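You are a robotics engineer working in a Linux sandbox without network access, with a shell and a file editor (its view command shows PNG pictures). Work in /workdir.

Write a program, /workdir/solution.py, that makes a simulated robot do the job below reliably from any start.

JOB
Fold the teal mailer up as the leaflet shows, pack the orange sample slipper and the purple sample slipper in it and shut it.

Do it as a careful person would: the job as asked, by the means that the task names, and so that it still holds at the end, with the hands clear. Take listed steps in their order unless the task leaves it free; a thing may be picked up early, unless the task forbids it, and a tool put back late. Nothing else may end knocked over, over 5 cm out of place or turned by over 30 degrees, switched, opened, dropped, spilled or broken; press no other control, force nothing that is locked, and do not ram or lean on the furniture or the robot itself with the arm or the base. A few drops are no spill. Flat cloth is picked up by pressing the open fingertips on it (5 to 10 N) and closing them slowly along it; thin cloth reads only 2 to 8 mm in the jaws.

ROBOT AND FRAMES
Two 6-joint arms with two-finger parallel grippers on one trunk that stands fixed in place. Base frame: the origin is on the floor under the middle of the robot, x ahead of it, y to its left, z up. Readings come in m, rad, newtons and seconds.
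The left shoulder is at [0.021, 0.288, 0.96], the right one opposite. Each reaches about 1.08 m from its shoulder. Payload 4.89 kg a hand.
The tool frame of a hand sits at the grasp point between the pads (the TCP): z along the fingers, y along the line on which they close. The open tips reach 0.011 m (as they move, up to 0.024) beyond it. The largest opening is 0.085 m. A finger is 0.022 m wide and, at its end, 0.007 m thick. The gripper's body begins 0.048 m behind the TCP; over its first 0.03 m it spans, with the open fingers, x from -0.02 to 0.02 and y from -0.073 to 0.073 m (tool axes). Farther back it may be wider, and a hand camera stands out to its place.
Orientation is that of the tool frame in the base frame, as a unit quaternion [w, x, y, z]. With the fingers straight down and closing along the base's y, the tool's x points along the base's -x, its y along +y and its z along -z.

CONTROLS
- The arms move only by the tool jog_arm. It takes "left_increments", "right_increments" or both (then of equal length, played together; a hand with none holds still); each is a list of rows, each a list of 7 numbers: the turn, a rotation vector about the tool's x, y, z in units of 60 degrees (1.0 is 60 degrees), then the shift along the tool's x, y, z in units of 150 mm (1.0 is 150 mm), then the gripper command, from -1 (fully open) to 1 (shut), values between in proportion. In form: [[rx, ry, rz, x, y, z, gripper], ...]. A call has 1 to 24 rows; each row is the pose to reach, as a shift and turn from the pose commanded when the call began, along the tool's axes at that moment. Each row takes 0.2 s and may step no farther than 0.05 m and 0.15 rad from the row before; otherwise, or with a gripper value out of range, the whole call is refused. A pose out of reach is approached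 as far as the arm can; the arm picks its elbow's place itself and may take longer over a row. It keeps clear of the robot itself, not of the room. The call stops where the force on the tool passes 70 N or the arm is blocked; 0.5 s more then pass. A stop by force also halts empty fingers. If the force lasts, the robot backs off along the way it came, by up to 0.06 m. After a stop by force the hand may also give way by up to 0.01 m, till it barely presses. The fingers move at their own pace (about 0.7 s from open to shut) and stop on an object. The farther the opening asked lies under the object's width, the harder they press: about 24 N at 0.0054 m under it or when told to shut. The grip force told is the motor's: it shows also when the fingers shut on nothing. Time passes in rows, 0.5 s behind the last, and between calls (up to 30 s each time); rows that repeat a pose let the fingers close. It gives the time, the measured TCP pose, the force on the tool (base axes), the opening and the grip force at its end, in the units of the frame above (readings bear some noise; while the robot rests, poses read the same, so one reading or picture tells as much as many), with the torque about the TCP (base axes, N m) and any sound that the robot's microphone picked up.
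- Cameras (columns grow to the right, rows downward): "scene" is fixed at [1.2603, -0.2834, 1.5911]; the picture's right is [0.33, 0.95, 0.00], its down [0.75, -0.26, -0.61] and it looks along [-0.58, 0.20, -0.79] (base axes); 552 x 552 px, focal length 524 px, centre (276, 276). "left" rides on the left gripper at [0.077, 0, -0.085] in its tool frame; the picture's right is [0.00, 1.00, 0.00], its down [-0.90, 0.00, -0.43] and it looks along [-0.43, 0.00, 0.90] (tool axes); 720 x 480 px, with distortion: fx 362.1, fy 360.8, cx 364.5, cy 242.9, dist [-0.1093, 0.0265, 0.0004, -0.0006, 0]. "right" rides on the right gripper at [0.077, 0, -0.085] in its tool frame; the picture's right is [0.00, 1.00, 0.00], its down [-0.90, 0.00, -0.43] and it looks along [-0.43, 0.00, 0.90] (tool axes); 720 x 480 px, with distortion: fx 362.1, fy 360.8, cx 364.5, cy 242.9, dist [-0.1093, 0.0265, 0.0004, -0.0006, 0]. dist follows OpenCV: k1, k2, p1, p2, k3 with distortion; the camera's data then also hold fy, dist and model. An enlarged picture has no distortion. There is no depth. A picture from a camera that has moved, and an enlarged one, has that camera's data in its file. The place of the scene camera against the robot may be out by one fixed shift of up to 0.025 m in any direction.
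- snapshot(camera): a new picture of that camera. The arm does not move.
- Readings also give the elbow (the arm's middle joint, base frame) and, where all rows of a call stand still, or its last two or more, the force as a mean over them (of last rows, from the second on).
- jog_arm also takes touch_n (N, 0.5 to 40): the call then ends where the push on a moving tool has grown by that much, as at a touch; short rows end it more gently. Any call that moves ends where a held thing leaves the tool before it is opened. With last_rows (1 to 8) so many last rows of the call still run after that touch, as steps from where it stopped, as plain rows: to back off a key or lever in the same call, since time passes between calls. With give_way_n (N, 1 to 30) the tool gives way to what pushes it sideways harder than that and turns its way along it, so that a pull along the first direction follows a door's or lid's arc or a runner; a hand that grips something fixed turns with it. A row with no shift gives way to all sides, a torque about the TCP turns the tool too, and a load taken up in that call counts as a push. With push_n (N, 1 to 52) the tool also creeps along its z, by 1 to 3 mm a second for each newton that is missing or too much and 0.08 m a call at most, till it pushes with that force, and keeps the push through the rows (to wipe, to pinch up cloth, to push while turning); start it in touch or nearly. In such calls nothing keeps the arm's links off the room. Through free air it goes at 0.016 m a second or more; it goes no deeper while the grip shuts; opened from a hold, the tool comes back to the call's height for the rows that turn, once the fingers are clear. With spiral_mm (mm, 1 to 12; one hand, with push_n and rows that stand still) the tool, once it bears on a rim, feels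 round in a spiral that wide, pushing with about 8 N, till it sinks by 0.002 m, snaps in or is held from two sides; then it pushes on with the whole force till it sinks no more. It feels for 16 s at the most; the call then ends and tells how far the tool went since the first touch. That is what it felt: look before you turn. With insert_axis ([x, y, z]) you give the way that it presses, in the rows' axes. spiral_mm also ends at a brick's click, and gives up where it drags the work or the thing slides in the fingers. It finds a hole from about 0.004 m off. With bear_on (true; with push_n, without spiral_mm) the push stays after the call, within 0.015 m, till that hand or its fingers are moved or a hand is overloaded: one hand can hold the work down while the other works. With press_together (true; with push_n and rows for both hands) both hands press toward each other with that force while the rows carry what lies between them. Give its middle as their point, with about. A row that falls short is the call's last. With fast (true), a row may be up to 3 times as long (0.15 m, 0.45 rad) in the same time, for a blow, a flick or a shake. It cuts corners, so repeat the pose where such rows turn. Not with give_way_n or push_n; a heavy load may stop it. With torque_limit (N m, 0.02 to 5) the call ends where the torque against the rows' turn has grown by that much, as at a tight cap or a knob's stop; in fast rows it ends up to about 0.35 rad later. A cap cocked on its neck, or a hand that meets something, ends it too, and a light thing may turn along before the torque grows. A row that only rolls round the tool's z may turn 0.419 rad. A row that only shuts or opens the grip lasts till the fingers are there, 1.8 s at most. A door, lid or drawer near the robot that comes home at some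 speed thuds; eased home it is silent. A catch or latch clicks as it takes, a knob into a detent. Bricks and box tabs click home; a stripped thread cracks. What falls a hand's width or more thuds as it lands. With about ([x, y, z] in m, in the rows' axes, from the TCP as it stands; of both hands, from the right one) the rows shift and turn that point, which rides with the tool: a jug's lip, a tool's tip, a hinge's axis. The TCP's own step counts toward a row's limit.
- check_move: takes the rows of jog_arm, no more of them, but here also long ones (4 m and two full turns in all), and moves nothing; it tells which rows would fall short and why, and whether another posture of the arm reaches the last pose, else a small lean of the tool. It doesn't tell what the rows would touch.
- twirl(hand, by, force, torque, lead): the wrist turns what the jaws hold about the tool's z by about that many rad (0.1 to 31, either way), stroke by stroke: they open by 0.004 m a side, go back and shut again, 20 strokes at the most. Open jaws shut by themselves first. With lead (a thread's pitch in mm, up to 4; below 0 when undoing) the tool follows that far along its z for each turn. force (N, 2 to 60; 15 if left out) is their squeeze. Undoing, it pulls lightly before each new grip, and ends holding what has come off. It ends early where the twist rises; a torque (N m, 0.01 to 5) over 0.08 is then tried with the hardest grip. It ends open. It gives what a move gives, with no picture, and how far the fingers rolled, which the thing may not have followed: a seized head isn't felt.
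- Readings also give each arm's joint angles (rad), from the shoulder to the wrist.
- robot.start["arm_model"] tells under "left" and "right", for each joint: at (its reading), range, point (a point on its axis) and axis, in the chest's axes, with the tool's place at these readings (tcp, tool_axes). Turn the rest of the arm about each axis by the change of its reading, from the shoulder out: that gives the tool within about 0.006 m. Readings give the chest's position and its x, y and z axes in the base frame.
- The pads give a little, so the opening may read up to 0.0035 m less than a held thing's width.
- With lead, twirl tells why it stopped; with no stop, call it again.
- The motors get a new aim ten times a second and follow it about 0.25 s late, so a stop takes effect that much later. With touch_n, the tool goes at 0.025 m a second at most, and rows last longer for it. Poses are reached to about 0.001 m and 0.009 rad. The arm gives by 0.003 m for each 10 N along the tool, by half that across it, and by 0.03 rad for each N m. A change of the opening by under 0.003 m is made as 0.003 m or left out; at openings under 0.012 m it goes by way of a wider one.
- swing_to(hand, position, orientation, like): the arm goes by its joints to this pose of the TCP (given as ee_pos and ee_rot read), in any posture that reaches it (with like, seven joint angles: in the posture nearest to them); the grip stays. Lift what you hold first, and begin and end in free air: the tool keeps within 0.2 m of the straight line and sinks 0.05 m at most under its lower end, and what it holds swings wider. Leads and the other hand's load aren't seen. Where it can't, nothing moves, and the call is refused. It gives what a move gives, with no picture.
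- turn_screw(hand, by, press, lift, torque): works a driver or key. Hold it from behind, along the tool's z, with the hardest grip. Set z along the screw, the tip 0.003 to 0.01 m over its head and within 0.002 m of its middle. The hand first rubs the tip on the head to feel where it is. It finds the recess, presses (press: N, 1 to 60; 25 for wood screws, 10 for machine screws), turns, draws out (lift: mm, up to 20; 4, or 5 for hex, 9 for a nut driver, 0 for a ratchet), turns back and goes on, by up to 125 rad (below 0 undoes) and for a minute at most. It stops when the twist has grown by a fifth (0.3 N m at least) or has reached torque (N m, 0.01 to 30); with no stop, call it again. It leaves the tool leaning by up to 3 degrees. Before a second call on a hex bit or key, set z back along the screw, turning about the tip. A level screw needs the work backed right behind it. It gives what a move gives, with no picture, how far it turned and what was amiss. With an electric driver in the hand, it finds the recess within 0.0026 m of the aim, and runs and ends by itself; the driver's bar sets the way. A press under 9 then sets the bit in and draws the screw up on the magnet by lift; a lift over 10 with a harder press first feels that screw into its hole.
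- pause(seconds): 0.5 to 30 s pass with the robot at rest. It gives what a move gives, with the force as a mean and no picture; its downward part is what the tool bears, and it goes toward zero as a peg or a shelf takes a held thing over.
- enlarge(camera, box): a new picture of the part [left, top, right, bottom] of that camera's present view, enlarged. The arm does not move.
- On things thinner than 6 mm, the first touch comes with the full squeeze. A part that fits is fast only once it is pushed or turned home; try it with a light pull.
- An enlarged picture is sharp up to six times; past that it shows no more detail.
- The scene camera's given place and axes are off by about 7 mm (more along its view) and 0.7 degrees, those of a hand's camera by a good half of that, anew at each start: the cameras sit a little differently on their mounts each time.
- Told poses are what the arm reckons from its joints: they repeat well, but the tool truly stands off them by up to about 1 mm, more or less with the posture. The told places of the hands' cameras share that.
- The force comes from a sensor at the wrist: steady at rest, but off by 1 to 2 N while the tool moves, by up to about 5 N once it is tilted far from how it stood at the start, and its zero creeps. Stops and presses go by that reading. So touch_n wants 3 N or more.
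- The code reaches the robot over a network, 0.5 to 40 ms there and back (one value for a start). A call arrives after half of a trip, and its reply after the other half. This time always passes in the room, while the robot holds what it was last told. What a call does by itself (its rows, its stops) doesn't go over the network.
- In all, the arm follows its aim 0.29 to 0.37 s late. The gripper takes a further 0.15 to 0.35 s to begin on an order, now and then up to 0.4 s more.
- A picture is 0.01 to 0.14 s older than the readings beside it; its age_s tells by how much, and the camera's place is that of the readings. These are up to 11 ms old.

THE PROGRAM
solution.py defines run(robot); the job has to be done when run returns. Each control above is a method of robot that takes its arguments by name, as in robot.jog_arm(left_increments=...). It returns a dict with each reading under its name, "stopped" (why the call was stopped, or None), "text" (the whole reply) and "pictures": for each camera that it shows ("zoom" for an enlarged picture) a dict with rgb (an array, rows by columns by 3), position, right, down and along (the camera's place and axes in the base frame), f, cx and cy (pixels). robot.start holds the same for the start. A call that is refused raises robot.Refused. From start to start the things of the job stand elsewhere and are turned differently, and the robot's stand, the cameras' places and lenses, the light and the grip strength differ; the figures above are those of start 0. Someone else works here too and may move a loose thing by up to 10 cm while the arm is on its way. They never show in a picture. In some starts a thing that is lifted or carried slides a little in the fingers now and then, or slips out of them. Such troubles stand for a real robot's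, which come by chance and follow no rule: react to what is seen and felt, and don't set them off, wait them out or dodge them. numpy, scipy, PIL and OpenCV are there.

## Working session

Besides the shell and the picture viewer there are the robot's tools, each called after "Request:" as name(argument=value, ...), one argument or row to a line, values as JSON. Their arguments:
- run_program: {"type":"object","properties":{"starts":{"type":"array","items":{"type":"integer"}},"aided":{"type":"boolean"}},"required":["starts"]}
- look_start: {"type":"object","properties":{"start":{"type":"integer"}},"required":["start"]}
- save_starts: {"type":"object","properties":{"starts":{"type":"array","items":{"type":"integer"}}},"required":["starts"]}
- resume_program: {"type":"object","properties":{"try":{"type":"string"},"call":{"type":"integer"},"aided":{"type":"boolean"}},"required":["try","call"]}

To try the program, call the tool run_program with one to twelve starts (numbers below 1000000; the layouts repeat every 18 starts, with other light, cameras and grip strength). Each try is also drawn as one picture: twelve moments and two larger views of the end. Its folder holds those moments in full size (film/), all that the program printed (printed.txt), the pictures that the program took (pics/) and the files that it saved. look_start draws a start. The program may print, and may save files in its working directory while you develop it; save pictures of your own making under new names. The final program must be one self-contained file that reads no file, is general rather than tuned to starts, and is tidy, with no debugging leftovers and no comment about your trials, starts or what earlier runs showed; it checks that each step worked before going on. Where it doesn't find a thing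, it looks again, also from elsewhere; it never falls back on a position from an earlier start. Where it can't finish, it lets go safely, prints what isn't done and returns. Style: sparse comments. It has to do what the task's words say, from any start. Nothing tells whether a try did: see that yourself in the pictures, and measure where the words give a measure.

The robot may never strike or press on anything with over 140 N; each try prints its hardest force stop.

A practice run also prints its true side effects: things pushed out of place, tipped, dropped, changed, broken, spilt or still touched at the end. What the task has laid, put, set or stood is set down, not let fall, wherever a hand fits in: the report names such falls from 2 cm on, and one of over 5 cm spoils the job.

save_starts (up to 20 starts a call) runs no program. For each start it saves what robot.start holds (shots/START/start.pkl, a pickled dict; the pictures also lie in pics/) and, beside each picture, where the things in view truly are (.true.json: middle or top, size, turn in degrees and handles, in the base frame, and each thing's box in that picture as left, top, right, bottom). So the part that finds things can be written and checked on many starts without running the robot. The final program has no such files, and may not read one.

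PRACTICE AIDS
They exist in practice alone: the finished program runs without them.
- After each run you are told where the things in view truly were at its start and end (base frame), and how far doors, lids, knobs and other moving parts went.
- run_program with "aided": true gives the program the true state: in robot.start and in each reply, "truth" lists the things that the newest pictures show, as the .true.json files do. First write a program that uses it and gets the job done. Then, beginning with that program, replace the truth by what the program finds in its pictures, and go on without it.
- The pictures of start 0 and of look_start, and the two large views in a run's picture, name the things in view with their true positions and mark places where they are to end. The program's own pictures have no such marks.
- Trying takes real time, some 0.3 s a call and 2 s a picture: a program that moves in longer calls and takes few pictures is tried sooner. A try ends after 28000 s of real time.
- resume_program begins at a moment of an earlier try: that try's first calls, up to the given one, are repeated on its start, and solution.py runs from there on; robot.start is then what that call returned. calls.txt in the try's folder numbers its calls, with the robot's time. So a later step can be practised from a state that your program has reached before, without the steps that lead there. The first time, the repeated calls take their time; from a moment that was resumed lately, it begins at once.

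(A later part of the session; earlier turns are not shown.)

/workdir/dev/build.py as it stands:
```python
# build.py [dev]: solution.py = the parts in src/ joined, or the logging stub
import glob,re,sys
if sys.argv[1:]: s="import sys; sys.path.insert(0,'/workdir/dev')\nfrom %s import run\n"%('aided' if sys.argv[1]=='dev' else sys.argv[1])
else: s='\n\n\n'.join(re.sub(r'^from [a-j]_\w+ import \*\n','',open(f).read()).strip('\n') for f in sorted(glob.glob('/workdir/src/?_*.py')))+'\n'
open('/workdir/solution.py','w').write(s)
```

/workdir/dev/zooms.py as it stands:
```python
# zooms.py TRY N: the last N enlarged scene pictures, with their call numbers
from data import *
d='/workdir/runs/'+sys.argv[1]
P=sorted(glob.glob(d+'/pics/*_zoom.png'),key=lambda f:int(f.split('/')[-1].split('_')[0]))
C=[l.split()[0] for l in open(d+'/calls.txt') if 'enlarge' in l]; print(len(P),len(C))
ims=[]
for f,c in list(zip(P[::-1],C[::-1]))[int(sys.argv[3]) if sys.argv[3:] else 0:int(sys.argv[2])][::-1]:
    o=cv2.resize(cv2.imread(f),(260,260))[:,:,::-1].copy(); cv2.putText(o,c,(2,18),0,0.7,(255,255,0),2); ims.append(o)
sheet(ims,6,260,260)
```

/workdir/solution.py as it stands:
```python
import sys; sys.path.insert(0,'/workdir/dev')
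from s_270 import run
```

```bash
cd /workdir; grep -a "^LOOK\|^TROUBLE\|^take [po]\|^CLINGS\|^bring" runs/116_start270/log.txt | sed 's/ F:.*rI:[0-9/]*//' | cut -c1-170 | head -20; cd dev; python3 zooms.py 116_start270 18; cd ..; python3 dev/build.py; cp solution.py dev/solution_117.py; rm -rf dev/src_117; cp -r src dev/src_117; python3 -c "import runpy; print('run' in runpy.run_path('solution.py'))"; awk 'length>120' solution.py; diff dev/solution_111.py solution.py; cd dev; export OMP_NUM_THREADS=1 OPENBLAS_NUM_THREADS=1; for i in $(seq 0 17); do echo 1 $i; done | xargs -P2 -L1 timeout 100 python3 t18.py 2>&1 | cut -c1-170
```

```text
LOOK0 (469,-89,739.5,-100) err [-0.9  0.1] -0.5 sup 0.93/680 x2 p[ 9. 17. 23.]152
LOOK2 (515,-103,739.5,-101) err [-0.5  0.3] -0.3 sup 0.91/708 p[10. 18. 23.]152
take purple left [-20. -11.  34.   0.   8.   0.  30.]
bring true grip [ 25.   -1.4  28.  147.1] 96
CLINGS False purple rise [-3.4  0.7 30.8] true [0.481, -0.108, 0.768] 97
LOOK6 (515,-103,739.5,-101) err [-0.5  0.2] -0.3 sup 0.92/667 p[11. 17. 25.]153
LOOK8 (515,-104,739.5,-101) err [0.  0.1] -0.1 sup 0.93/713 p[11. 16. 25.]153
LOOK10 (516,-102,739.5,-100) err [-0.5  0.2] -0.1 sup 0.92/759 rW:90 p[11. 17. 23.]154
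LOOK12 (514,-101,739.5,-100) err [-0.3  0.3] -0.1 sup 0.92/833 rW:91 p[11. 17. 23.]153
LOOK14 (503,-99,739.5,-99) err [-0.8  0.2] -0.1 sup 0.91/585 rW:91 p[11. 17. 23.]153
17 53
True
407c407
<         return self.width(h) > self.aim[h][6] + 0.8 and self.reading[h + "_grasp_force"] > 2.5
---
>         return self.width(h) > 0.8 and self.reading[h + "_grasp_force"] > 2.5
740a741
>     soles = (-20, 80, 4), (-42, 80, 5), (25, 82, 6)
749,750c750
<         sole = np.r_[0, 0, 3 + 11 * abs(sin(lean)), lean, 0, camera, 82]
<         for (x, cost), twist in itertools.product(((-20, 4), (-42, 5), (25, 6)), (0, -18, 18, -24, 24)):
---
>         for (x, width, cost), twist in itertools.product(soles, (0, -18, 18, -24, 24)):
751a752
>                 sole = np.r_[0, 0, 3 + 11 * abs(sin(lean)), lean, 0, camera, width]
778a780
>         paling = np.interp(rgb[..., 2], [200, 245], [1, 0.6])
781c783
<                        "purple": np.clip(np.minimum(-green / 0.12, (blue + 0.3 * green) / 0.28), 0, 1),
---
>                        "purple": np.clip(np.minimum(-green / 0.12, (blue + 0.3 * green) / 0.28) / paling, 0, 1),
1529c1531
<         self.world.box = goal
---
>         self.world.move_box(goal)
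1862c1864
<     return moved(grip, width=np.interp(grip[6], [30, 60, 64, 82], [9, 32, 33, 37]))
---
>     return moved(grip, width=np.interp(grip[6], [30, 60, 64, 80, 82], [9, 32, 33, 32, 37]))
2057a2060,2069
>     def slide_off(self):
>         """Slides the mailer away from a slipper that lies too near it to be gripped."""
>         places = [frame(heading(a) * 55) @ self.world.box for a in range(0, 360, 15)]
>         room, support = self.lie_of(places, self.world.folds, SLIPPERS)
>         holds = {h: self.best_hold(h, [(0, -28), (0, 28)], [far_off(OTHER[h])] * 2, [{}]) for h in HANDS}
>         h = max(HANDS, key=lambda h: holds[h][1])
>         if holds[h][1] < -3:
>             raise Trouble("no room to take hold of the mailer")
>         self.drag(h, holds[h][0], places[np.argmax(np.minimum(room, support * 3))])
> 
2077a2090,2091
>             if not move and slipper_gap(start, card).min() < 35 and not world.over_base(start[:3, 3]):
>                 return self.slide_off()
ok 1 0  ol(31,8)>310,101^20 [purple[-41.  33.]] Cr>463,-93,-100 or(31,26)>499,-89^20 pr(31,22)>818,-201^20 pr(31,8)>434,-107^20 cpu 12 
ok 1 2  ol(31,8)>363,293^20 [purple[-14. -93.]] Cl>515,20,-90 ol(31,22)>546,33^20 pl(25,40)>807,151^20 pl(31,8)>483,29^20 cpu 10 
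ok 1 1  or(31,9)>687,58^20 [purple[-38.  54.]] Cr>480,-226,-110 Cr>500,-174,-80 ol(-42,10)>763,-241^42 or(31,22)>536,-152^20 pr(31,8)>476,-166^20 cpu 34 
ok 1 3  ol(31,8)>356,304^20 [box[ 50. -13.]] Cl>449,-0,-90 ol(31,22)>483,11^20 pr(31,49)>808,159^20 pl(31,8)>425,2^20 cpu 12 {'reach<take r spare': -2}
ok 1 4  ol(31,8)>326,7^20 [orange[ 21. -40.]] Cl>503,4,-90 ol(31,22)>538,-9^20 pl(31,9)>476,-7^20 cpu 9 
ok 1 5  ol(31,8)>349,7^20 Cl>519,18,-90 [purple[-53.  52.]] ol(31,22)>555,35^20 pl(31,22)>827,221^20 pl(31,8)>493,30^20 cpu 12 
ok 1 6  ol(31,8)>612,295^20 [box[26. 15.]] Cr>495,9,-90 ol(31,22)>528,-4^20 pr(25,40)>836,-237^20 pr(31,8)>468,1^20 cpu 13 
ok 1 7  ol(31,8)>345,233^20 [box[ 44. -24.]] Cr>473,-53,-100 or(31,22)>504,-42^20 pr(-20,20)>797,-134^20 pl(31,8)>444,-38^20 cpu 13 
ok 1 9  ol(31,9)>344,402^20 Cl>512,60,-90 ol(31,22)>551,70^20 pl(31,41)>833,247^20 pl(31,8)>487,70^20 cpu 12 
ok 1 8  ol(31,8)>670,228^20 [box[-26.  38.]] Cr>512,-57,-90 ol(31,8)>725,-49^42 or(31,22)>545,-47^20 pr(31,8)>481,-50^20 cpu 70 
ok 1 11  ol(31,8)>374,211^20 [purple[-50.  29.]] Cr>475,-50,-100 ol(31,22)>511,-40^20 pl(31,8)>449,-34^20 cpu 8 
ok 1 10  Cl>510,23,-90 ol(31,22)>547,7^20 pr(31,8)>830,-218^20 pr(31,8)>488,11^20 cpu 75 
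ok 1 12  ol(31,8)>376,342^20 [purple[  4. -38.]] Cl>510,16,-90 ol(31,36)>542,38^20 pr(31,17)>779,-96^20 pl(31,13)>479,36^20 cpu 15 {'travel<travel l spare': 0, 'reach<tak
ok 1 13  ol(31,8)>364,8^20 Cr>509,13,-90 [box[54. 35.]] Cl>509,13,-90 ol(31,22)>531,-7^20 pl(31,26)>836,236^20 pl(31,8)>469,-7^20 cpu 10 
ok 1 14  ol(-20,10)>334,344^20 [box[-52.  39.]] Cl>490,87,-90 ol(31,17)>524,105^20 pl(31,17)>461,77^20 cpu 8 
ok 1 16  ol(31,9)>295,187^20 [box[ 29. -12.]] Cr>526,-72,-100 or(31,26)>553,-56^20 pl(31,17)>487,-74^20 cpu 10 {'move_slipper<move_slipper l room': -5}
ok 1 15  ol(31,8)>376,374^20 [orange[-26. -38.]] Cl>496,91,-90 ol(31,22)>528,105^20 pl(-20,20)>856,395^20 pl(31,8)>469,75^20 cpu 11 
ok 1 17  ol(31,8)>330,-28^20 [orange[76. 55.]] Cr>506,-2,-90 ol(31,22)>542,-15^20 pl(31,49)>779,-98^20 pr(31,8)>482,-16^20 cpu 14 {'carry<carry r slipper': -3}
```

View /workdir/pics/t.png

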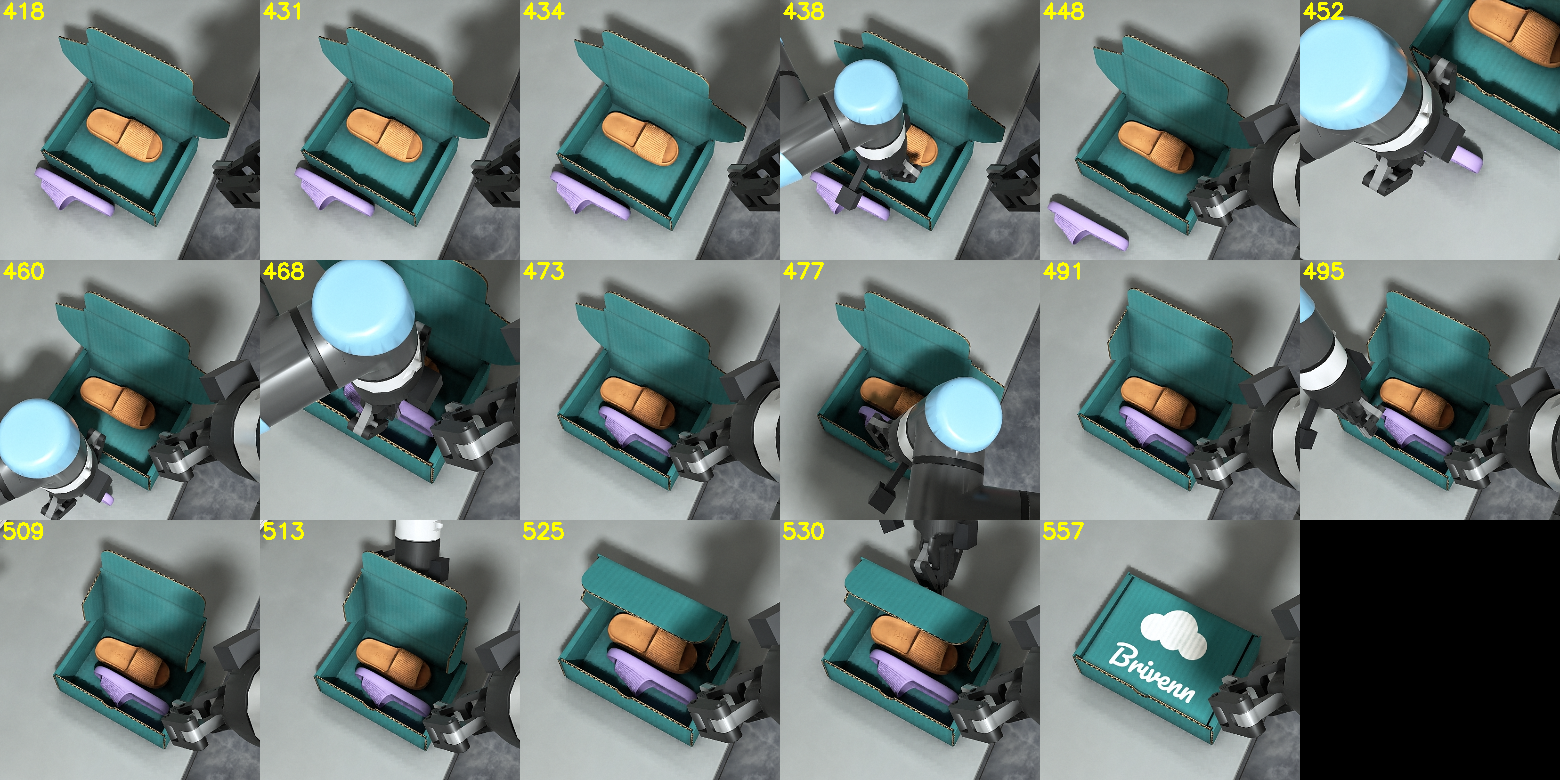

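Request:
run_program(
  starts=[288,289,290,293,294,295,296,298,302,303,304,305],
)

```text
start 288: the program ran to its end; ended at 846 s after 482 calls; force stops 0; side effects: none; picture: runs/117_start288/film.png
truly, at the start (base frame, m): teal mailer middle [0.65, -0.099, 0.741], turned -15.0 degrees; orange sample slipper middle [0.401, 0.082, 0.761], turned -14.0 degrees; teal mailer inside top [0.651, -0.096, 0.743], turned -15.0 degrees; purple sample slipper middle [1.005, -0.209, 0.761], turned -27.0 degrees; teal mailer lid middle [0.701, 0.092, 0.741], turned to -0.0 degrees (shut 90.0, open 0.0); teal mailer left lid wing middle [0.592, 0.123, 0.741], turned to 0.0 degrees (shut 90.0, open 0.0); teal mailer tuck flap middle [0.726, 0.184, 0.741], turned to -0.0 degrees (shut 90.0, open 0.0); mailer leaflet middle [0.7, 0.367, 0.873], turned -6.0 degrees; teal mailer right front ear middle [0.748, -0.228, 0.741], turned to -0.0 degrees (shut 90.0, open 0.0); teal mailer back wall middle [0.676, -0.003, 0.741], turned to -0.0 degrees (shut 90.0, open 0.0); teal mailer left back ear middle [0.552, 0.029, 0.741], turned to 0.0 degrees (shut 90.0, open 0.0); teal mailer front wall middle [0.624, -0.196, 0.741], turned to 0.0 degrees (shut 90.0, open 0.0); teal mailer right lid wing middle [0.812, 0.064, 0.741], turned to 0.0 degrees (shut 90.0, open 0.0); teal mailer right back ear middle [0.799, -0.037, 0.741], turned to 0.0 degrees (shut 90.0, open 0.0); teal mailer left outer wall middle [0.521, -0.065, 0.741], turned to 0.0 degrees (shut 90.0, open 0.0); teal mailer right outer wall middle [0.779, -0.134, 0.741], turned to 0.0 degrees (shut 90.0, open 0.0)
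truly, at the end (base frame, m): teal mailer middle [0.436, -0.083, 0.741], turned -99.0 degrees; teal mailer right wall top middle [0.421, -0.18, 0.806], turned to 92.9 degrees (shut 90.0, open 0.0); teal mailer left wall top middle [0.45, 0.014, 0.806], turned to 91.8 degrees (shut 90.0, open 0.0); teal mailer right lid wing middle [0.422, -0.171, 0.78], turned to 91.2 degrees (shut 90.0, open 0.0); teal mailer left lid wing middle [0.449, 0.005, 0.78], turned to 90.5 degrees (shut 90.0, open 0.0); teal mailer right outer wall middle [0.42, -0.183, 0.774], turned to 89.6 degrees (shut 90.0, open 0.0); teal mailer right inner wall middle [0.421, -0.176, 0.774], turned to 86.4 degrees (shut 90.0, open 0.0); teal mailer left outer wall middle [0.451, 0.017, 0.774], turned to 89.6 degrees (shut 90.0, open 0.0); teal mailer left inner wall middle [0.45, 0.01, 0.774], turned to 87.6 degrees (shut 90.0, open 0.0); teal mailer right back ear middle [0.457, -0.185, 0.772], turned to 89.6 degrees (shut 90.0, open 0.0); teal mailer lid middle [0.436, -0.083, 0.804], turned to 91.0 degrees (shut 90.0, open 0.0); teal mailer front wall middle [0.368, -0.073, 0.774], turned to 89.3 degrees (shut 90.0, open 0.0); teal mailer tuck flap middle [0.371, -0.073, 0.773], turned to 88.6 degrees (shut 90.0, open 0.0); teal mailer back wall middle [0.502, -0.093, 0.774], turned to 91.0 degrees (shut 90.0, open 0.0)
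truly, parts that move: teal mailer lid turns from 90 (shut) to 0 (open) degrees: -0 at the start, -12.8 to 91 on the way, 91 at the end; teal mailer left lid wing turns from 90 (shut) to 0 (open) degrees: 0 at the start, 0 to 172 on the way, 90.5 at the end; teal mailer tuck flap turns from 90 (shut) to 0 (open) degrees: -0 at the start, -0 to 115.5 on the way, 88.6 at the end; teal mailer right front ear turns from 90 (shut) to 0 (open) degrees: -0 at the start, -78.9 to 171.4 on the way, 89.6 at the end; teal mailer back wall turns from 90 (shut) to 0 (open) degrees: -0 at the start, -0 to 162.4 on the way, 91 at the end; teal mailer left back ear turns from 90 (shut) to 0 (open) degrees: 0 at the start, -75.4 to 165.7 on the way, 89.6 at the end; teal mailer front wall turns from 90 (shut) to 0 (open) degrees: 0 at the start, 0 to 162.1 on the way, 89.3 at the end; teal mailer right lid wing turns from 90 (shut) to 0 (open) degrees: 0 at the start, 0 to 172 on the way, 91.2 at the end
The mailer is folded, packed and shut.

start 289: the program ran to its end; ended at 936 s after 553 calls; force stops 0; side effects: none; picture: runs/117_start289/film.png
truly, at the start (base frame, m): teal mailer middle [0.662, -0.501, 0.741], turned -53.0 degrees; orange sample slipper middle [0.421, -0.221, 0.761], turned 97.0 degrees; teal mailer inside top [0.666, -0.498, 0.743], turned -53.0 degrees; purple sample slipper middle [0.932, -0.678, 0.761], turned 154.0 degrees; teal mailer front wall middle [0.583, -0.561, 0.741], turned to 0.0 degrees (shut 90.0, open 0.0); teal mailer left front ear middle [0.506, -0.459, 0.741], turned to -0.0 degrees (shut 90.0, open 0.0); teal mailer left outer wall middle [0.582, -0.394, 0.741], turned to 0.0 degrees (shut 90.0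, open 0.0); teal mailer right front ear middle [0.661, -0.662, 0.741], turned to -0.0 degrees (shut 90.0, open 0.0); teal mailer left wall top middle [0.56, -0.366, 0.741], turned to 0.0 degrees (shut 90.0, open 0.0); teal mailer left inner wall middle [0.539, -0.338, 0.741], turned to 0.0 degrees (shut 90.0, open 0.0); teal mailer right outer wall middle [0.743, -0.607, 0.741], turned to 0.0 degrees (shut 90.0, open 0.0); teal mailer back wall middle [0.742, -0.44, 0.741], turned to -0.0 degrees (shut 90.0, open 0.0); teal mailer left back ear middle [0.664, -0.339, 0.741], turned to 0.0 degrees (shut 90.0, open 0.0); teal mailer right wall top middle [0.765, -0.635, 0.741], turned to 0.0 degrees (shut 90.0, open 0.0); teal mailer right inner wall middle [0.786, -0.663, 0.741], turned to 0.0 degrees (shut 90.0, open 0.0)
truly, at the end (base frame, m): teal mailer middle [0.498, -0.229, 0.741], turned -91.0 degrees; teal mailer left wall top middle [0.5, -0.132, 0.806], turned to 90.9 degrees (shut 90.0, open 0.0); teal mailer right wall top middle [0.496, -0.327, 0.806], turned to 92.5 degrees (shut 90.0, open 0.0); teal mailer left lid wing middle [0.5, -0.14, 0.78], turned to 90.6 degrees (shut 90.0, open 0.0); teal mailer left outer wall middle [0.5, -0.128, 0.774], turned to 89.6 degrees (shut 90.0, open 0.0); teal mailer right lid wing middle [0.496, -0.319, 0.78], turned to 90.4 degrees (shut 90.0, open 0.0); teal mailer left inner wall middle [0.5, -0.136, 0.774], turned to 88.4 degrees (shut 90.0, open 0.0); teal mailer right outer wall middle [0.496, -0.33, 0.774], turned to 89.6 degrees (shut 90.0, open 0.0); teal mailer right inner wall middle [0.496, -0.323, 0.774], turned to 86.9 degrees (shut 90.0, open 0.0); teal mailer lid middle [0.499, -0.229, 0.804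], turned to 91.1 degrees (shut 90.0, open 0.0); teal mailer front wall middle [0.43, -0.228, 0.774], turned to 89.3 degrees (shut 90.0, open 0.0); teal mailer tuck flap middle [0.433, -0.228, 0.773], turned to 88.5 degrees (shut 90.0, open 0.0); teal mailer back wall middle [0.565, -0.231, 0.774], turned to 90.9 degrees (shut 90.0, open 0.0)
truly, parts that move: teal mailer front wall turns from 90 (shut) to 0 (open) degrees: 0 at the start, 0 to 162.2 on the way, 89.3 at the end; teal mailer left front ear turns from 90 (shut) to 0 (open) degrees: -0 at the start, -78.9 to 168.8 on the way, 89.6 at the end; teal mailer left outer wall turns from 90 (shut) to 0 (open) degrees: 0 at the start, -0.1 to 90.4 on the way, 89.6 at the end; teal mailer right front ear turns from 90 (shut) to 0 (open) degrees: -0 at the start, -78.9 to 169.5 on the way, 89.6 at the end; teal mailer left wall top turns from 90 (shut) to 0 (open) degrees: 0 at the start, 0 to 99.3 on the way, 90.9 at the end; teal mailer left inner wall turns from 90 (shut) to 0 (open) degrees: 0 at the start, 0 to 107.9 on the way, 88.4 at the end; teal mailer right outer wall turns from 90 (shut) to 0 (open) degrees: 0 at the start, 0 to 90.4 on the way, 89.6 at the end; teal mailer back wall turns from 90 (shut) to 0 (open) degrees: -0 at the start, -0 to 161.9 on the way, 90.9 at the end
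The mailer is folded, packed and shut.

start 290: the program ran to its end; ended at 775 s after 452 calls; force stops 0; side effects: none; picture: runs/117_start290/film.png
truly, at the start (base frame, m): teal mailer middle [0.733, 0.081, 0.741], turned 28.0 degrees; orange sample slipper middle [0.35, 0.03, 0.761], turned 21.0 degrees; teal mailer inside top [0.731, 0.084, 0.743], turned 28.0 degrees; purple sample slipper middle [1.052, 0.111, 0.761], turned 29.0 degrees; mailer leaflet middle [0.745, 0.487, 0.873], turned -5.0 degrees; teal mailer tuck flap middle [0.595, 0.339, 0.741], turned to -0.0 degrees (shut 90.0, open 0.0); teal mailer left inner wall middle [0.553, -0.016, 0.741], turned to 0.0 degrees (shut 90.0, open 0.0); teal mailer right lid wing middle [0.74, 0.311, 0.741], turned to 0.0 degrees (shut 90.0, open 0.0); teal mailer left wall top middle [0.584, 0.001, 0.741], turned to 0.0 degrees (shut 90.0, open 0.0); teal mailer left front ear middle [0.667, -0.067, 0.741], turned to -0.0 degrees (shut 90.0, open 0.0); teal mailer lid middle [0.64, 0.256, 0.741], turned to -0.0 degrees (shut 90.0, open 0.0); teal mailer left outer wall middle [0.615, 0.018, 0.741], turned to 0.0 degrees (shut 90.0, open 0.0); teal mailer right back ear middle [0.8, 0.228, 0.741], turned to 0.0 degrees (shut 90.0, open 0.0); teal mailer back wall middle [0.686, 0.169, 0.741], turned to -0.0 degrees (shut 90.0, open 0.0); teal mailer left back ear middle [0.574, 0.108, 0.741], turned to 0.0 degrees (shut 90.0, open 0.0); teal mailer left lid wing middle [0.539, 0.204, 0.741], turned to 0.0 degrees (shut 90.0, open 0.0)
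truly, at the end (base frame, m): teal mailer middle [0.486, 0.007, 0.741], turned -88.0 degrees; teal mailer left wall top middle [0.483, 0.105, 0.807], turned to 89.8 degrees (shut 90.0, open 0.0); teal mailer right wall top middle [0.489, -0.09, 0.807], turned to 89.9 degrees (shut 90.0, open 0.0); teal mailer left lid wing middle [0.483, 0.096, 0.78], turned to 91.3 degrees (shut 90.0, open 0.0); teal mailer right lid wing middle [0.488, -0.082, 0.78], turned to 91.0 degrees (shut 90.0, open 0.0); teal mailer left outer wall middle [0.483, 0.108, 0.774], turned to 89.6 degrees (shut 90.0, open 0.0); teal mailer left inner wall middle [0.483, 0.101, 0.775], turned to 89.6 degrees (shut 90.0, open 0.0); teal mailer right outer wall middle [0.489, -0.094, 0.774], turned to 89.6 degrees (shut 90.0, open 0.0); teal mailer right inner wall middle [0.489, -0.086, 0.774], turned to 89.5 degrees (shut 90.0, open 0.0); teal mailer lid middle [0.486, 0.007, 0.804], turned to 91.0 degrees (shut 90.0, open 0.0); teal mailer front wall middle [0.418, 0.005, 0.774], turned to 89.3 degrees (shut 90.0, open 0.0); teal mailer tuck flap middle [0.421, 0.006, 0.773], turned to 88.6 degrees (shut 90.0, open 0.0); teal mailer back wall middle [0.553, 0.009, 0.774], turned to 91.0 degrees (shut 90.0, open 0.0)
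truly, parts that move: teal mailer tuck flap turns from 90 (shut) to 0 (open) degrees: -0 at the start, -0 to 114.5 on the way, 88.6 at the end; teal mailer left inner wall turns from 90 (shut) to 0 (open) degrees: 0 at the start, 0 to 110.9 on the way, 89.6 at the end; teal mailer right lid wing turns from 90 (shut) to 0 (open) degrees: 0 at the start, 0 to 172 on the way, 91 at the end; teal mailer left wall top turns from 90 (shut) to 0 (open) degrees: 0 at the start, 0 to 98.7 on the way, 89.8 at the end; teal mailer left front ear turns from 90 (shut) to 0 (open) degrees: -0 at the start, -78.9 to 168.9 on the way, 89.6 at the end; teal mailer lid turns from 90 (shut) to 0 (open) degrees: -0 at the start, -11.8 to 91 on the way, 91 at the end; teal mailer left outer wall turns from 90 (shut) to 0 (open) degrees: 0 at the start, -0.1 to 90.4 on the way, 89.6 at the end; teal mailer right back ear turns from 90 (shut) to 0 (open) degrees: 0 at the start, -72.6 to 164.5 on the way, 89.6 at the end
The mailer is folded, packed and shut.

start 293: the program ran to its end; ended at 787 s after 470 calls; force stops 0; side effects: none; picture: runs/117_start293/film.png
truly, at the start (base frame, m): teal mailer middle [0.745, 0.02, 0.741], turned -24.0 degrees; orange sample slipper middle [0.413, 0.004, 0.761], turned -38.0 degrees; teal mailer inside top [0.747, 0.023, 0.743], turned -24.0 degrees; purple sample slipper middle [1.035, 0.071, 0.761], turned -174.0 degrees; teal mailer left back ear middle [0.667, 0.161, 0.741], turned to 0.0 degrees (shut 90.0, open 0.0); teal mailer left lid wing middle [0.721, 0.249, 0.741], turned to 0.0 degrees (shut 90.0, open 0.0); teal mailer left wall top middle [0.59, 0.088, 0.741], turned to 0.0 degrees (shut 90.0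, open 0.0); teal mailer left inner wall middle [0.557, 0.102, 0.741], turned to 0.0 degrees (shut 90.0, open 0.0); teal mailer left outer wall middle [0.623, 0.073, 0.741], turned to 0.0 degrees (shut 90.0, open 0.0); teal mailer front wall middle [0.705, -0.072, 0.741], turned to 0.0 degrees (shut 90.0, open 0.0); teal mailer left front ear middle [0.588, -0.02, 0.741], turned to -0.0 degrees (shut 90.0, open 0.0); teal mailer lid middle [0.824, 0.202, 0.741], turned to -0.0 degrees (shut 90.0, open 0.0); teal mailer back wall middle [0.785, 0.112, 0.741], turned to -0.0 degrees (shut 90.0, open 0.0); mailer leaflet middle [0.748, 0.515, 0.873], turned 0.0 degrees; teal mailer tuck flap middle [0.862, 0.289, 0.741], turned to -0.0 degrees (shut 90.0, open 0.0); teal mailer right front ear middle [0.823, -0.122, 0.741], turned to -0.0 degrees (shut 90.0, open 0.0)
truly, at the end (base frame, m): teal mailer middle [0.496, 0.028, 0.741], turned -90.0 degrees; teal mailer left wall top middle [0.495, 0.126, 0.807], turned to 89.9 degrees (shut 90.0, open 0.0); teal mailer right wall top middle [0.497, -0.07, 0.807], turned to 90.4 degrees (shut 90.0, open 0.0); teal mailer right front ear middle [0.459, -0.07, 0.773], turned to 89.6 degrees (shut 90.0, open 0.0); teal mailer left lid wing middle [0.495, 0.117, 0.78], turned to 90.8 degrees (shut 90.0, open 0.0); teal mailer right lid wing middle [0.496, -0.061, 0.78], turned to 91.1 degrees (shut 90.0, open 0.0); teal mailer left outer wall middle [0.495, 0.129, 0.774], turned to 89.6 degrees (shut 90.0, open 0.0); teal mailer right outer wall middle [0.497, -0.073, 0.774], turned to 89.6 degrees (shut 90.0, open 0.0); teal mailer left inner wall middle [0.495, 0.122, 0.774], turned to 89.5 degrees (shut 90.0, open 0.0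); teal mailer right inner wall middle [0.497, -0.066, 0.774], turned to 89.0 degrees (shut 90.0, open 0.0); teal mailer lid middle [0.496, 0.028, 0.804], turned to 90.9 degrees (shut 90.0, open 0.0); teal mailer front wall middle [0.428, 0.027, 0.774], turned to 89.3 degrees (shut 90.0, open 0.0); teal mailer tuck flap middle [0.431, 0.027, 0.773], turned to 88.7 degrees (shut 90.0, open 0.0); teal mailer back wall middle [0.563, 0.028, 0.774], turned to 91.1 degrees (shut 90.0, open 0.0)
truly, parts that move: teal mailer left back ear turns from 90 (shut) to 0 (open) degrees: 0 at the start, -60.9 to 168.2 on the way, 89.6 at the end; teal mailer left lid wing turns from 90 (shut) to 0 (open) degrees: 0 at the start, 0 to 172 on the way, 90.8 at the end; teal mailer left wall top turns from 90 (shut) to 0 (open) degrees: 0 at the start, 0 to 98.6 on the way, 89.9 at the end; teal mailer left inner wall turns from 90 (shut) to 0 (open) degrees: 0 at the start, 0 to 111.4 on the way, 89.5 at the end; teal mailer left outer wall turns from 90 (shut) to 0 (open) degrees: 0 at the start, 0 to 90.4 on the way, 89.6 at the end; teal mailer front wall turns from 90 (shut) to 0 (open) degrees: 0 at the start, 0 to 162.2 on the way, 89.3 at the end; teal mailer left front ear turns from 90 (shut) to 0 (open) degrees: -0 at the start, -78.9 to 168.4 on the way, 89.6 at the end; teal mailer lid turns from 90 (shut) to 0 (open) degrees: -0 at the start, -9.3 to 90.9 on the way, 90.9 at the end
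The mailer is folded, packed and shut.

start 294: the program ran to its end; ended at 695 s after 413 calls; force stops 0; side effects: none; picture: runs/117_start294/film.png
truly, at the start (base frame, m): teal mailer middle [0.746, -0.161, 0.741], turned -43.0 degrees; orange sample slipper middle [0.459, 0.104, 0.761], turned -86.0 degrees; teal mailer inside top [0.749, -0.158, 0.743], turned -43.0 degrees; purple sample slipper middle [1.091, -0.156, 0.761], turned 99.0 degrees; teal mailer front wall middle [0.679, -0.234, 0.741], turned to 0.0 degrees (shut 90.0, open 0.0); teal mailer right front ear middle [0.774, -0.32, 0.741], turned to -0.0 degrees (shut 90.0, open 0.0); teal mailer left front ear middle [0.585, -0.147, 0.741], turned to -0.0 degrees (shut 90.0, open 0.0); teal mailer right outer wall middle [0.845, -0.251, 0.741], turned to 0.0 degrees (shut 90.0, open 0.0); teal mailer right wall top middle [0.871, -0.275, 0.741], turned to 0.0 degrees (shut 90.0, open 0.0); teal mailer left lid wing middle [0.798, 0.064, 0.741], turned to 0.0 degrees (shut 90.0, open 0.0); teal mailer left inner wall middle [0.596, -0.022, 0.741], turned to 0.0 degrees (shut 90.0, open 0.0); teal mailer left back ear middle [0.719, -0.001, 0.741], turned to 0.0 degrees (shut 90.0, open 0.0); teal mailer right inner wall middle [0.897, -0.299, 0.741], turned to 0.0 degrees (shut 90.0, open 0.0); teal mailer left wall top middle [0.622, -0.046, 0.741], turned to 0.0 degrees (shut 90.0, open 0.0); teal mailer left outer wall middle [0.648, -0.07, 0.741], turned to 0.0 degrees (shut 90.0, open 0.0); mailer leaflet middle [0.975, 0.24, 0.873], turned -38.0 degrees
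truly, at the end (base frame, m): teal mailer middle [0.489, 0.01, 0.741], turned -90.0 degrees; orange sample slipper middle [0.616, 0.291, 0.761], turned -130.0 degrees; teal mailer inside top [0.493, 0.01, 0.743], turned -90.0 degrees; purple sample slipper middle [1.091, -0.156, 0.761], turned 99.0 degrees; teal mailer tuck flap middle [0.56, 0.01, 0.967], turned to 1.1 degrees (shut 90.0, open 0.0); teal mailer right lid wing middle [0.558, -0.104, 0.874], turned to 1.0 degrees (shut 90.0, open 0.0); teal mailer left lid wing middle [0.559, 0.124, 0.874], turned to 0.2 degrees (shut 90.0, open 0.0); teal mailer left wall top middle [0.49, 0.108, 0.806], turned to 94.0 degrees (shut 90.0, open 0.0); teal mailer lid middle [0.559, 0.01, 0.872], turned to 0.2 degrees (shut 90.0, open 0.0); teal mailer right front ear middle [0.452, -0.088, 0.773], turned to 88.6 degrees (shut 90.0, open 0.0); teal mailer left outer wall middle [0.49, 0.111, 0.774], turned to 89.6 degrees (shut 90.0, open 0.0); teal mailer left inner wall middle [0.49, 0.104, 0.774], turned to 85.3 degrees (shut 90.0, open 0.0); teal mailer right back ear middle [0.527, -0.089, 0.773], turned to 86.9 degrees (shut 90.0, open 0.0); teal mailer left back ear middle [0.527, 0.108, 0.773], turned to 89.6 degrees (shut 90.0, open 0.0); teal mailer front wall middle [0.422, 0.01, 0.774], turned to 90.3 degrees (shut 90.0, open 0.0); teal mailer right wall top middle [0.489, -0.159, 0.742], turned to -0.0 degrees (shut 90.0, open 0.0)
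truly, parts that move: teal mailer front wall turns from 90 (shut) to 0 (open) degrees: 0 at the start, 0 to 162 on the way, 90.3 at the end; teal mailer right front ear turns from 90 (shut) to 0 (open) degrees: -0 at the start, -78.9 to 168.7 on the way, 88.6 at the end; teal mailer left front ear turns from 90 (shut) to 0 (open) degrees: -0 at the start, -78.9 to 168.8 on the way, 89.6 at the end; teal mailer right outer wall turns from 90 (shut) to 0 (open) degrees: 0 at the start, 0 to 0 on the way, 0 at the end; teal mailer right wall top turns from 90 (shut) to 0 (open) degrees: 0 at the start, 0 to 0 on the way, -0 at the end; teal mailer left lid wing turns from 90 (shut) to 0 (open) degrees: 0 at the start, 0 to 0.2 on the way, 0.2 at the end; teal mailer left inner wall turns from 90 (shut) to 0 (open) degrees: 0 at the start, 0 to 105.2 on the way, 85.3 at the end; teal mailer left back ear turns from 90 (shut) to 0 (open) degrees: 0 at the start, -64.7 to 166.8 on the way, 89.6 at the end
Not done: folding the left side, folding the right side, packing the slippers, folding the left wing, folding the right wing, folding the tuck flap, shutting the lid, pressing the lid home

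start 295: the program ran to its end; ended at 938 s after 552 calls; force stops 0; side effects: none; picture: runs/117_start295/film.png
truly, at the start (base frame, m): teal mailer middle [0.805, 0.007, 0.741], turned 46.0 degrees; orange sample slipper middle [0.405, 0.052, 0.761], turned -176.0 degrees; teal mailer inside top [0.802, 0.01, 0.743], turned 46.0 degrees; purple sample slipper middle [1.013, -0.065, 0.761], turned -48.0 degrees; teal mailer tuck flap middle [0.593, 0.21, 0.741], turned to -0.0 degrees (shut 90.0, open 0.0); mailer leaflet middle [0.68, 0.409, 0.873], turned -8.0 degrees; teal mailer lid middle [0.662, 0.144, 0.741], turned to 0.0 degrees (shut 90.0, open 0.0); teal mailer right lid wing middle [0.739, 0.228, 0.741], turned to 0.0 degrees (shut 90.0, open 0.0); teal mailer left lid wing middle [0.582, 0.063, 0.741], turned to 0.0 degrees (shut 90.0, open 0.0); teal mailer left inner wall middle [0.664, -0.141, 0.741], turned to 0.0 degrees (shut 90.0, open 0.0); teal mailer back wall middle [0.733, 0.076, 0.741], turned to -0.0 degrees (shut 90.0, open 0.0); teal mailer left wall top middle [0.688, -0.115, 0.741], turned to 0.0 degrees (shut 90.0, open 0.0); teal mailer right back ear middle [0.822, 0.168, 0.741], turned to 0.0 degrees (shut 90.0, open 0.0); teal mailer left back ear middle [0.646, -0.017, 0.741], turned to 0.0 degrees (shut 90.0, open 0.0); teal mailer left outer wall middle [0.713, -0.089, 0.741], turned to 0.0 degrees (shut 90.0, open 0.0); teal mailer left front ear middle [0.788, -0.153, 0.741], turned to -0.0 degrees (shut 90.0, open 0.0)
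truly, at the end (base frame, m): teal mailer middle [0.481, -0.056, 0.741], turned -99.0 degrees; teal mailer right wall top middle [0.466, -0.152, 0.806], turned to 91.8 degrees (shut 90.0, open 0.0); teal mailer left wall top middle [0.496, 0.041, 0.807], turned to 90.1 degrees (shut 90.0, open 0.0); teal mailer right lid wing middle [0.467, -0.144, 0.78], turned to 91.2 degrees (shut 90.0, open 0.0); teal mailer left lid wing middle [0.494, 0.032, 0.78], turned to 90.8 degrees (shut 90.0, open 0.0); teal mailer right outer wall middle [0.466, -0.156, 0.774], turned to 89.6 degrees (shut 90.0, open 0.0); teal mailer right inner wall middle [0.467, -0.149, 0.774], turned to 87.6 degrees (shut 90.0, open 0.0); teal mailer left outer wall middle [0.496, 0.044, 0.774], turned to 89.6 degrees (shut 90.0, open 0.0); teal mailer left inner wall middle [0.495, 0.037, 0.774], turned to 89.2 degrees (shut 90.0, open 0.0); teal mailer lid middle [0.481, -0.056, 0.804], turned to 91.0 degrees (shut 90.0, open 0.0); teal mailer right back ear middle [0.502, -0.158, 0.772], turned to 89.6 degrees (shut 90.0, open 0.0); teal mailer front wall middle [0.414, -0.046, 0.774], turned to 89.3 degrees (shut 90.0, open 0.0); teal mailer tuck flap middle [0.417, -0.046, 0.773], turned to 88.7 degrees (shut 90.0, open 0.0); teal mailer back wall middle [0.547, -0.066, 0.774], turned to 91.1 degrees (shut 90.0, open 0.0)
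truly, parts that move: teal mailer tuck flap turns from 90 (shut) to 0 (open) degrees: -0 at the start, -0 to 113.2 on the way, 88.7 at the end; teal mailer lid turns from 90 (shut) to 0 (open) degrees: 0 at the start, -11.5 to 91 on the way, 91 at the end; teal mailer right lid wing turns from 90 (shut) to 0 (open) degrees: 0 at the start, 0 to 172 on the way, 91.2 at the end; teal mailer left lid wing turns from 90 (shut) to 0 (open) degrees: 0 at the start, 0 to 172 on the way, 90.8 at the end; teal mailer left inner wall turns from 90 (shut) to 0 (open) degrees: 0 at the start, -0.3 to 111.4 on the way, 89.2 at the end; teal mailer back wall turns from 90 (shut) to 0 (open) degrees: -0 at the start, -0 to 161.6 on the way, 91.1 at the end; teal mailer left wall top turns from 90 (shut) to 0 (open) degrees: 0 at the start, 0 to 98.3 on the way, 90.1 at the end; teal mailer right back ear turns from 90 (shut) to 0 (open) degrees: 0 at the start, -71.6 to 165.9 on the way, 89.6 at the end
The mailer is folded, packed and shut.

start 296: the program ran to its end; ended at 947 s after 542 calls; force stops 0; side effects: none; picture: runs/117_start296/film.png
truly, at the start (base frame, m): teal mailer middle [0.709, -0.325, 0.741], turned -44.0 degrees; orange sample slipper middle [0.427, -0.06, 0.761], turned 153.0 degrees; teal mailer inside top [0.712, -0.322, 0.743], turned -44.0 degrees; purple sample slipper middle [0.908, -0.556, 0.761], turned -43.0 degrees; teal mailer front wall middle [0.64, -0.397, 0.741], turned to 0.0 degrees (shut 90.0, open 0.0); teal mailer right front ear middle [0.733, -0.484, 0.741], turned to -0.0 degrees (shut 90.0, open 0.0); teal mailer left inner wall middle [0.561, -0.184, 0.741], turned to 0.0 degrees (shut 90.0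, open 0.0); teal mailer left wall top middle [0.586, -0.208, 0.741], turned to 0.0 degrees (shut 90.0, open 0.0); teal mailer left back ear middle [0.684, -0.165, 0.741], turned to 0.0 degrees (shut 90.0, open 0.0); teal mailer left outer wall middle [0.612, -0.233, 0.741], turned to 0.0 degrees (shut 90.0, open 0.0); teal mailer left front ear middle [0.548, -0.308, 0.741], turned to -0.0 degrees (shut 90.0, open 0.0); teal mailer left lid wing middle [0.764, -0.101, 0.741], turned to 0.0 degrees (shut 90.0, open 0.0); teal mailer right outer wall middle [0.805, -0.417, 0.741], turned to 0.0 degrees (shut 90.0, open 0.0); teal mailer right wall top middle [0.831, -0.442, 0.741], turned to 0.0 degrees (shut 90.0, open 0.0); teal mailer back wall middle [0.778, -0.252, 0.741], turned to -0.0 degrees (shut 90.0, open 0.0); teal mailer right inner wall middle [0.857, -0.466, 0.741], turned to 0.0 degrees (shut 90.0, open 0.0)
truly, at the end (base frame, m): teal mailer middle [0.49, -0.033, 0.741], turned -89.0 degrees; teal mailer left wall top middle [0.489, 0.065, 0.806], turned to 91.7 degrees (shut 90.0, open 0.0); teal mailer right wall top middle [0.491, -0.131, 0.806], turned to 91.3 degrees (shut 90.0, open 0.0); teal mailer left lid wing middle [0.489, 0.056, 0.78], turned to 90.7 degrees (shut 90.0, open 0.0); teal mailer right lid wing middle [0.491, -0.122, 0.78], turned to 91.0 degrees (shut 90.0, open 0.0); teal mailer left outer wall middle [0.489, 0.068, 0.774], turned to 89.6 degrees (shut 90.0, open 0.0); teal mailer left inner wall middle [0.489, 0.061, 0.774], turned to 87.7 degrees (shut 90.0, open 0.0); teal mailer right outer wall middle [0.491, -0.134, 0.774], turned to 89.6 degrees (shut 90.0, open 0.0); teal mailer right inner wall middle [0.491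, -0.127, 0.774], turned to 88.1 degrees (shut 90.0, open 0.0); teal mailer lid middle [0.49, -0.033, 0.804], turned to 91.0 degrees (shut 90.0, open 0.0); teal mailer front wall middle [0.422, -0.034, 0.774], turned to 89.3 degrees (shut 90.0, open 0.0); teal mailer tuck flap middle [0.425, -0.034, 0.773], turned to 88.6 degrees (shut 90.0, open 0.0); teal mailer back wall middle [0.557, -0.032, 0.774], turned to 91.0 degrees (shut 90.0, open 0.0)
truly, parts that move: teal mailer front wall turns from 90 (shut) to 0 (open) degrees: 0 at the start, 0 to 162.1 on the way, 89.3 at the end; teal mailer right front ear turns from 90 (shut) to 0 (open) degrees: -0 at the start, -78.9 to 170.3 on the way, 89.6 at the end; teal mailer left inner wall turns from 90 (shut) to 0 (open) degrees: 0 at the start, 0 to 110.7 on the way, 87.7 at the end; teal mailer left wall top turns from 90 (shut) to 0 (open) degrees: 0 at the start, 0 to 99.4 on the way, 91.7 at the end; teal mailer left back ear turns from 90 (shut) to 0 (open) degrees: 0 at the start, -67.7 to 166.8 on the way, 89.6 at the end; teal mailer left outer wall turns from 90 (shut) to 0 (open) degrees: 0 at the start, 0 to 90.4 on the way, 89.6 at the end; teal mailer left front ear turns from 90 (shut) to 0 (open) degrees: -0 at the start, -78.9 to 169 on the way, 89.6 at the end; teal mailer left lid wing turns from 90 (shut) to 0 (open) degrees: 0 at the start, 0 to 172 on the way, 90.7 at the end
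The mailer is folded, packed and shut.

start 298: the program ran to its end; ended at 922 s after 510 calls; force stops 0; side effects: none; picture: runs/117_start298/film.png
truly, at the start (base frame, m): teal mailer middle [0.674, -0.111, 0.741], turned -89.0 degrees; orange sample slipper middle [0.34, 0.062, 0.761], turned 6.0 degrees; teal mailer inside top [0.678, -0.111, 0.743], turned -89.0 degrees; purple sample slipper middle [0.9, -0.351, 0.761], turned -177.0 degrees; teal mailer left front ear middle [0.573, 0.014, 0.741], turned to -0.0 degrees (shut 90.0, open 0.0); teal mailer left wall top middle [0.671, 0.058, 0.741], turned to 0.0 degrees (shut 90.0, open 0.0); teal mailer left inner wall middle [0.67, 0.093, 0.741], turned to 0.0 degrees (shut 90.0, open 0.0); teal mailer left outer wall middle [0.672, 0.022, 0.741], turned to 0.0 degrees (shut 90.0, open 0.0); teal mailer front wall middle [0.575, -0.114, 0.741], turned to 0.0 degrees (shut 90.0, open 0.0); teal mailer right front ear middle [0.578, -0.241, 0.741], turned to -0.0 degrees (shut 90.0, open 0.0); teal mailer right inner wall middle [0.679, -0.316, 0.741], turned to 0.0 degrees (shut 90.0, open 0.0); teal mailer left back ear middle [0.77, 0.018, 0.741], turned to 0.0 degrees (shut 90.0, open 0.0); teal mailer right wall top middle [0.678, -0.281, 0.741], turned to 0.0 degrees (shut 90.0, open 0.0); teal mailer right outer wall middle [0.677, -0.245, 0.741], turned to 0.0 degrees (shut 90.0, open 0.0); teal mailer back wall middle [0.775, -0.109, 0.741], turned to -0.0 degrees (shut 90.0, open 0.0); teal mailer right back ear middle [0.776, -0.237, 0.741], turned to 0.0 degrees (shut 90.0, open 0.0)
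truly, at the end (base frame, m): teal mailer middle [0.495, 0.015, 0.741], turned -88.0 degrees; teal mailer left wall top middle [0.491, 0.112, 0.806], turned to 91.7 degrees (shut 90.0, open 0.0); teal mailer right wall top middle [0.499, -0.083, 0.807], turned to 89.9 degrees (shut 90.0, open 0.0); teal mailer left lid wing middle [0.491, 0.104, 0.78], turned to 91.0 degrees (shut 90.0, open 0.0); teal mailer right lid wing middle [0.499, -0.075, 0.78], turned to 90.5 degrees (shut 90.0, open 0.0); teal mailer left outer wall middle [0.491, 0.115, 0.774], turned to 89.6 degrees (shut 90.0, open 0.0); teal mailer right outer wall middle [0.499, -0.086, 0.774], turned to 89.6 degrees (shut 90.0, open 0.0); teal mailer left inner wall middle [0.491, 0.108, 0.774], turned to 87.7 degrees (shut 90.0, open 0.0); teal mailer right inner wall middle [0.499, -0.079, 0.774], turned to 89.5 degrees (shut 90.0, open 0.0); teal mailer lid middle [0.496, 0.015, 0.804], turned to 91.1 degrees (shut 90.0, open 0.0); teal mailer front wall middle [0.427, 0.012, 0.774], turned to 89.3 degrees (shut 90.0, open 0.0); teal mailer tuck flap middle [0.43, 0.012, 0.773], turned to 88.5 degrees (shut 90.0, open 0.0); teal mailer back wall middle [0.562, 0.017, 0.774], turned to 90.9 degrees (shut 90.0, open 0.0)
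truly, parts that move: teal mailer left front ear turns from 90 (shut) to 0 (open) degrees: -0 at the start, -78.9 to 165.9 on the way, 89.6 at the end; teal mailer left wall top turns from 90 (shut) to 0 (open) degrees: 0 at the start, 0 to 99.3 on the way, 91.7 at the end; teal mailer left inner wall turns from 90 (shut) to 0 (open) degrees: 0 at the start, 0 to 108.7 on the way, 87.7 at the end; teal mailer left outer wall turns from 90 (shut) to 0 (open) degrees: 0 at the start, -0.1 to 90.4 on the way, 89.6 at the end; teal mailer front wall turns from 90 (shut) to 0 (open) degrees: 0 at the start, 0 to 162.2 on the way, 89.3 at the end; teal mailer right front ear turns from 90 (shut) to 0 (open) degrees: -0 at the start, -78.9 to 169.6 on the way, 89.6 at the end; teal mailer right inner wall turns from 90 (shut) to 0 (open) degrees: 0 at the start, 0 to 109.7 on the way, 89.5 at the end; teal mailer left back ear turns from 90 (shut) to 0 (open) degrees: 0 at the start, -76.2 to 171.5 on the way, 89.6 at the end
The mailer is folded, packed and shut.

start 302: the program ran to its end; ended at 781 s after 460 calls; force stops 0; side effects: none; picture: runs/117_start302/film.png
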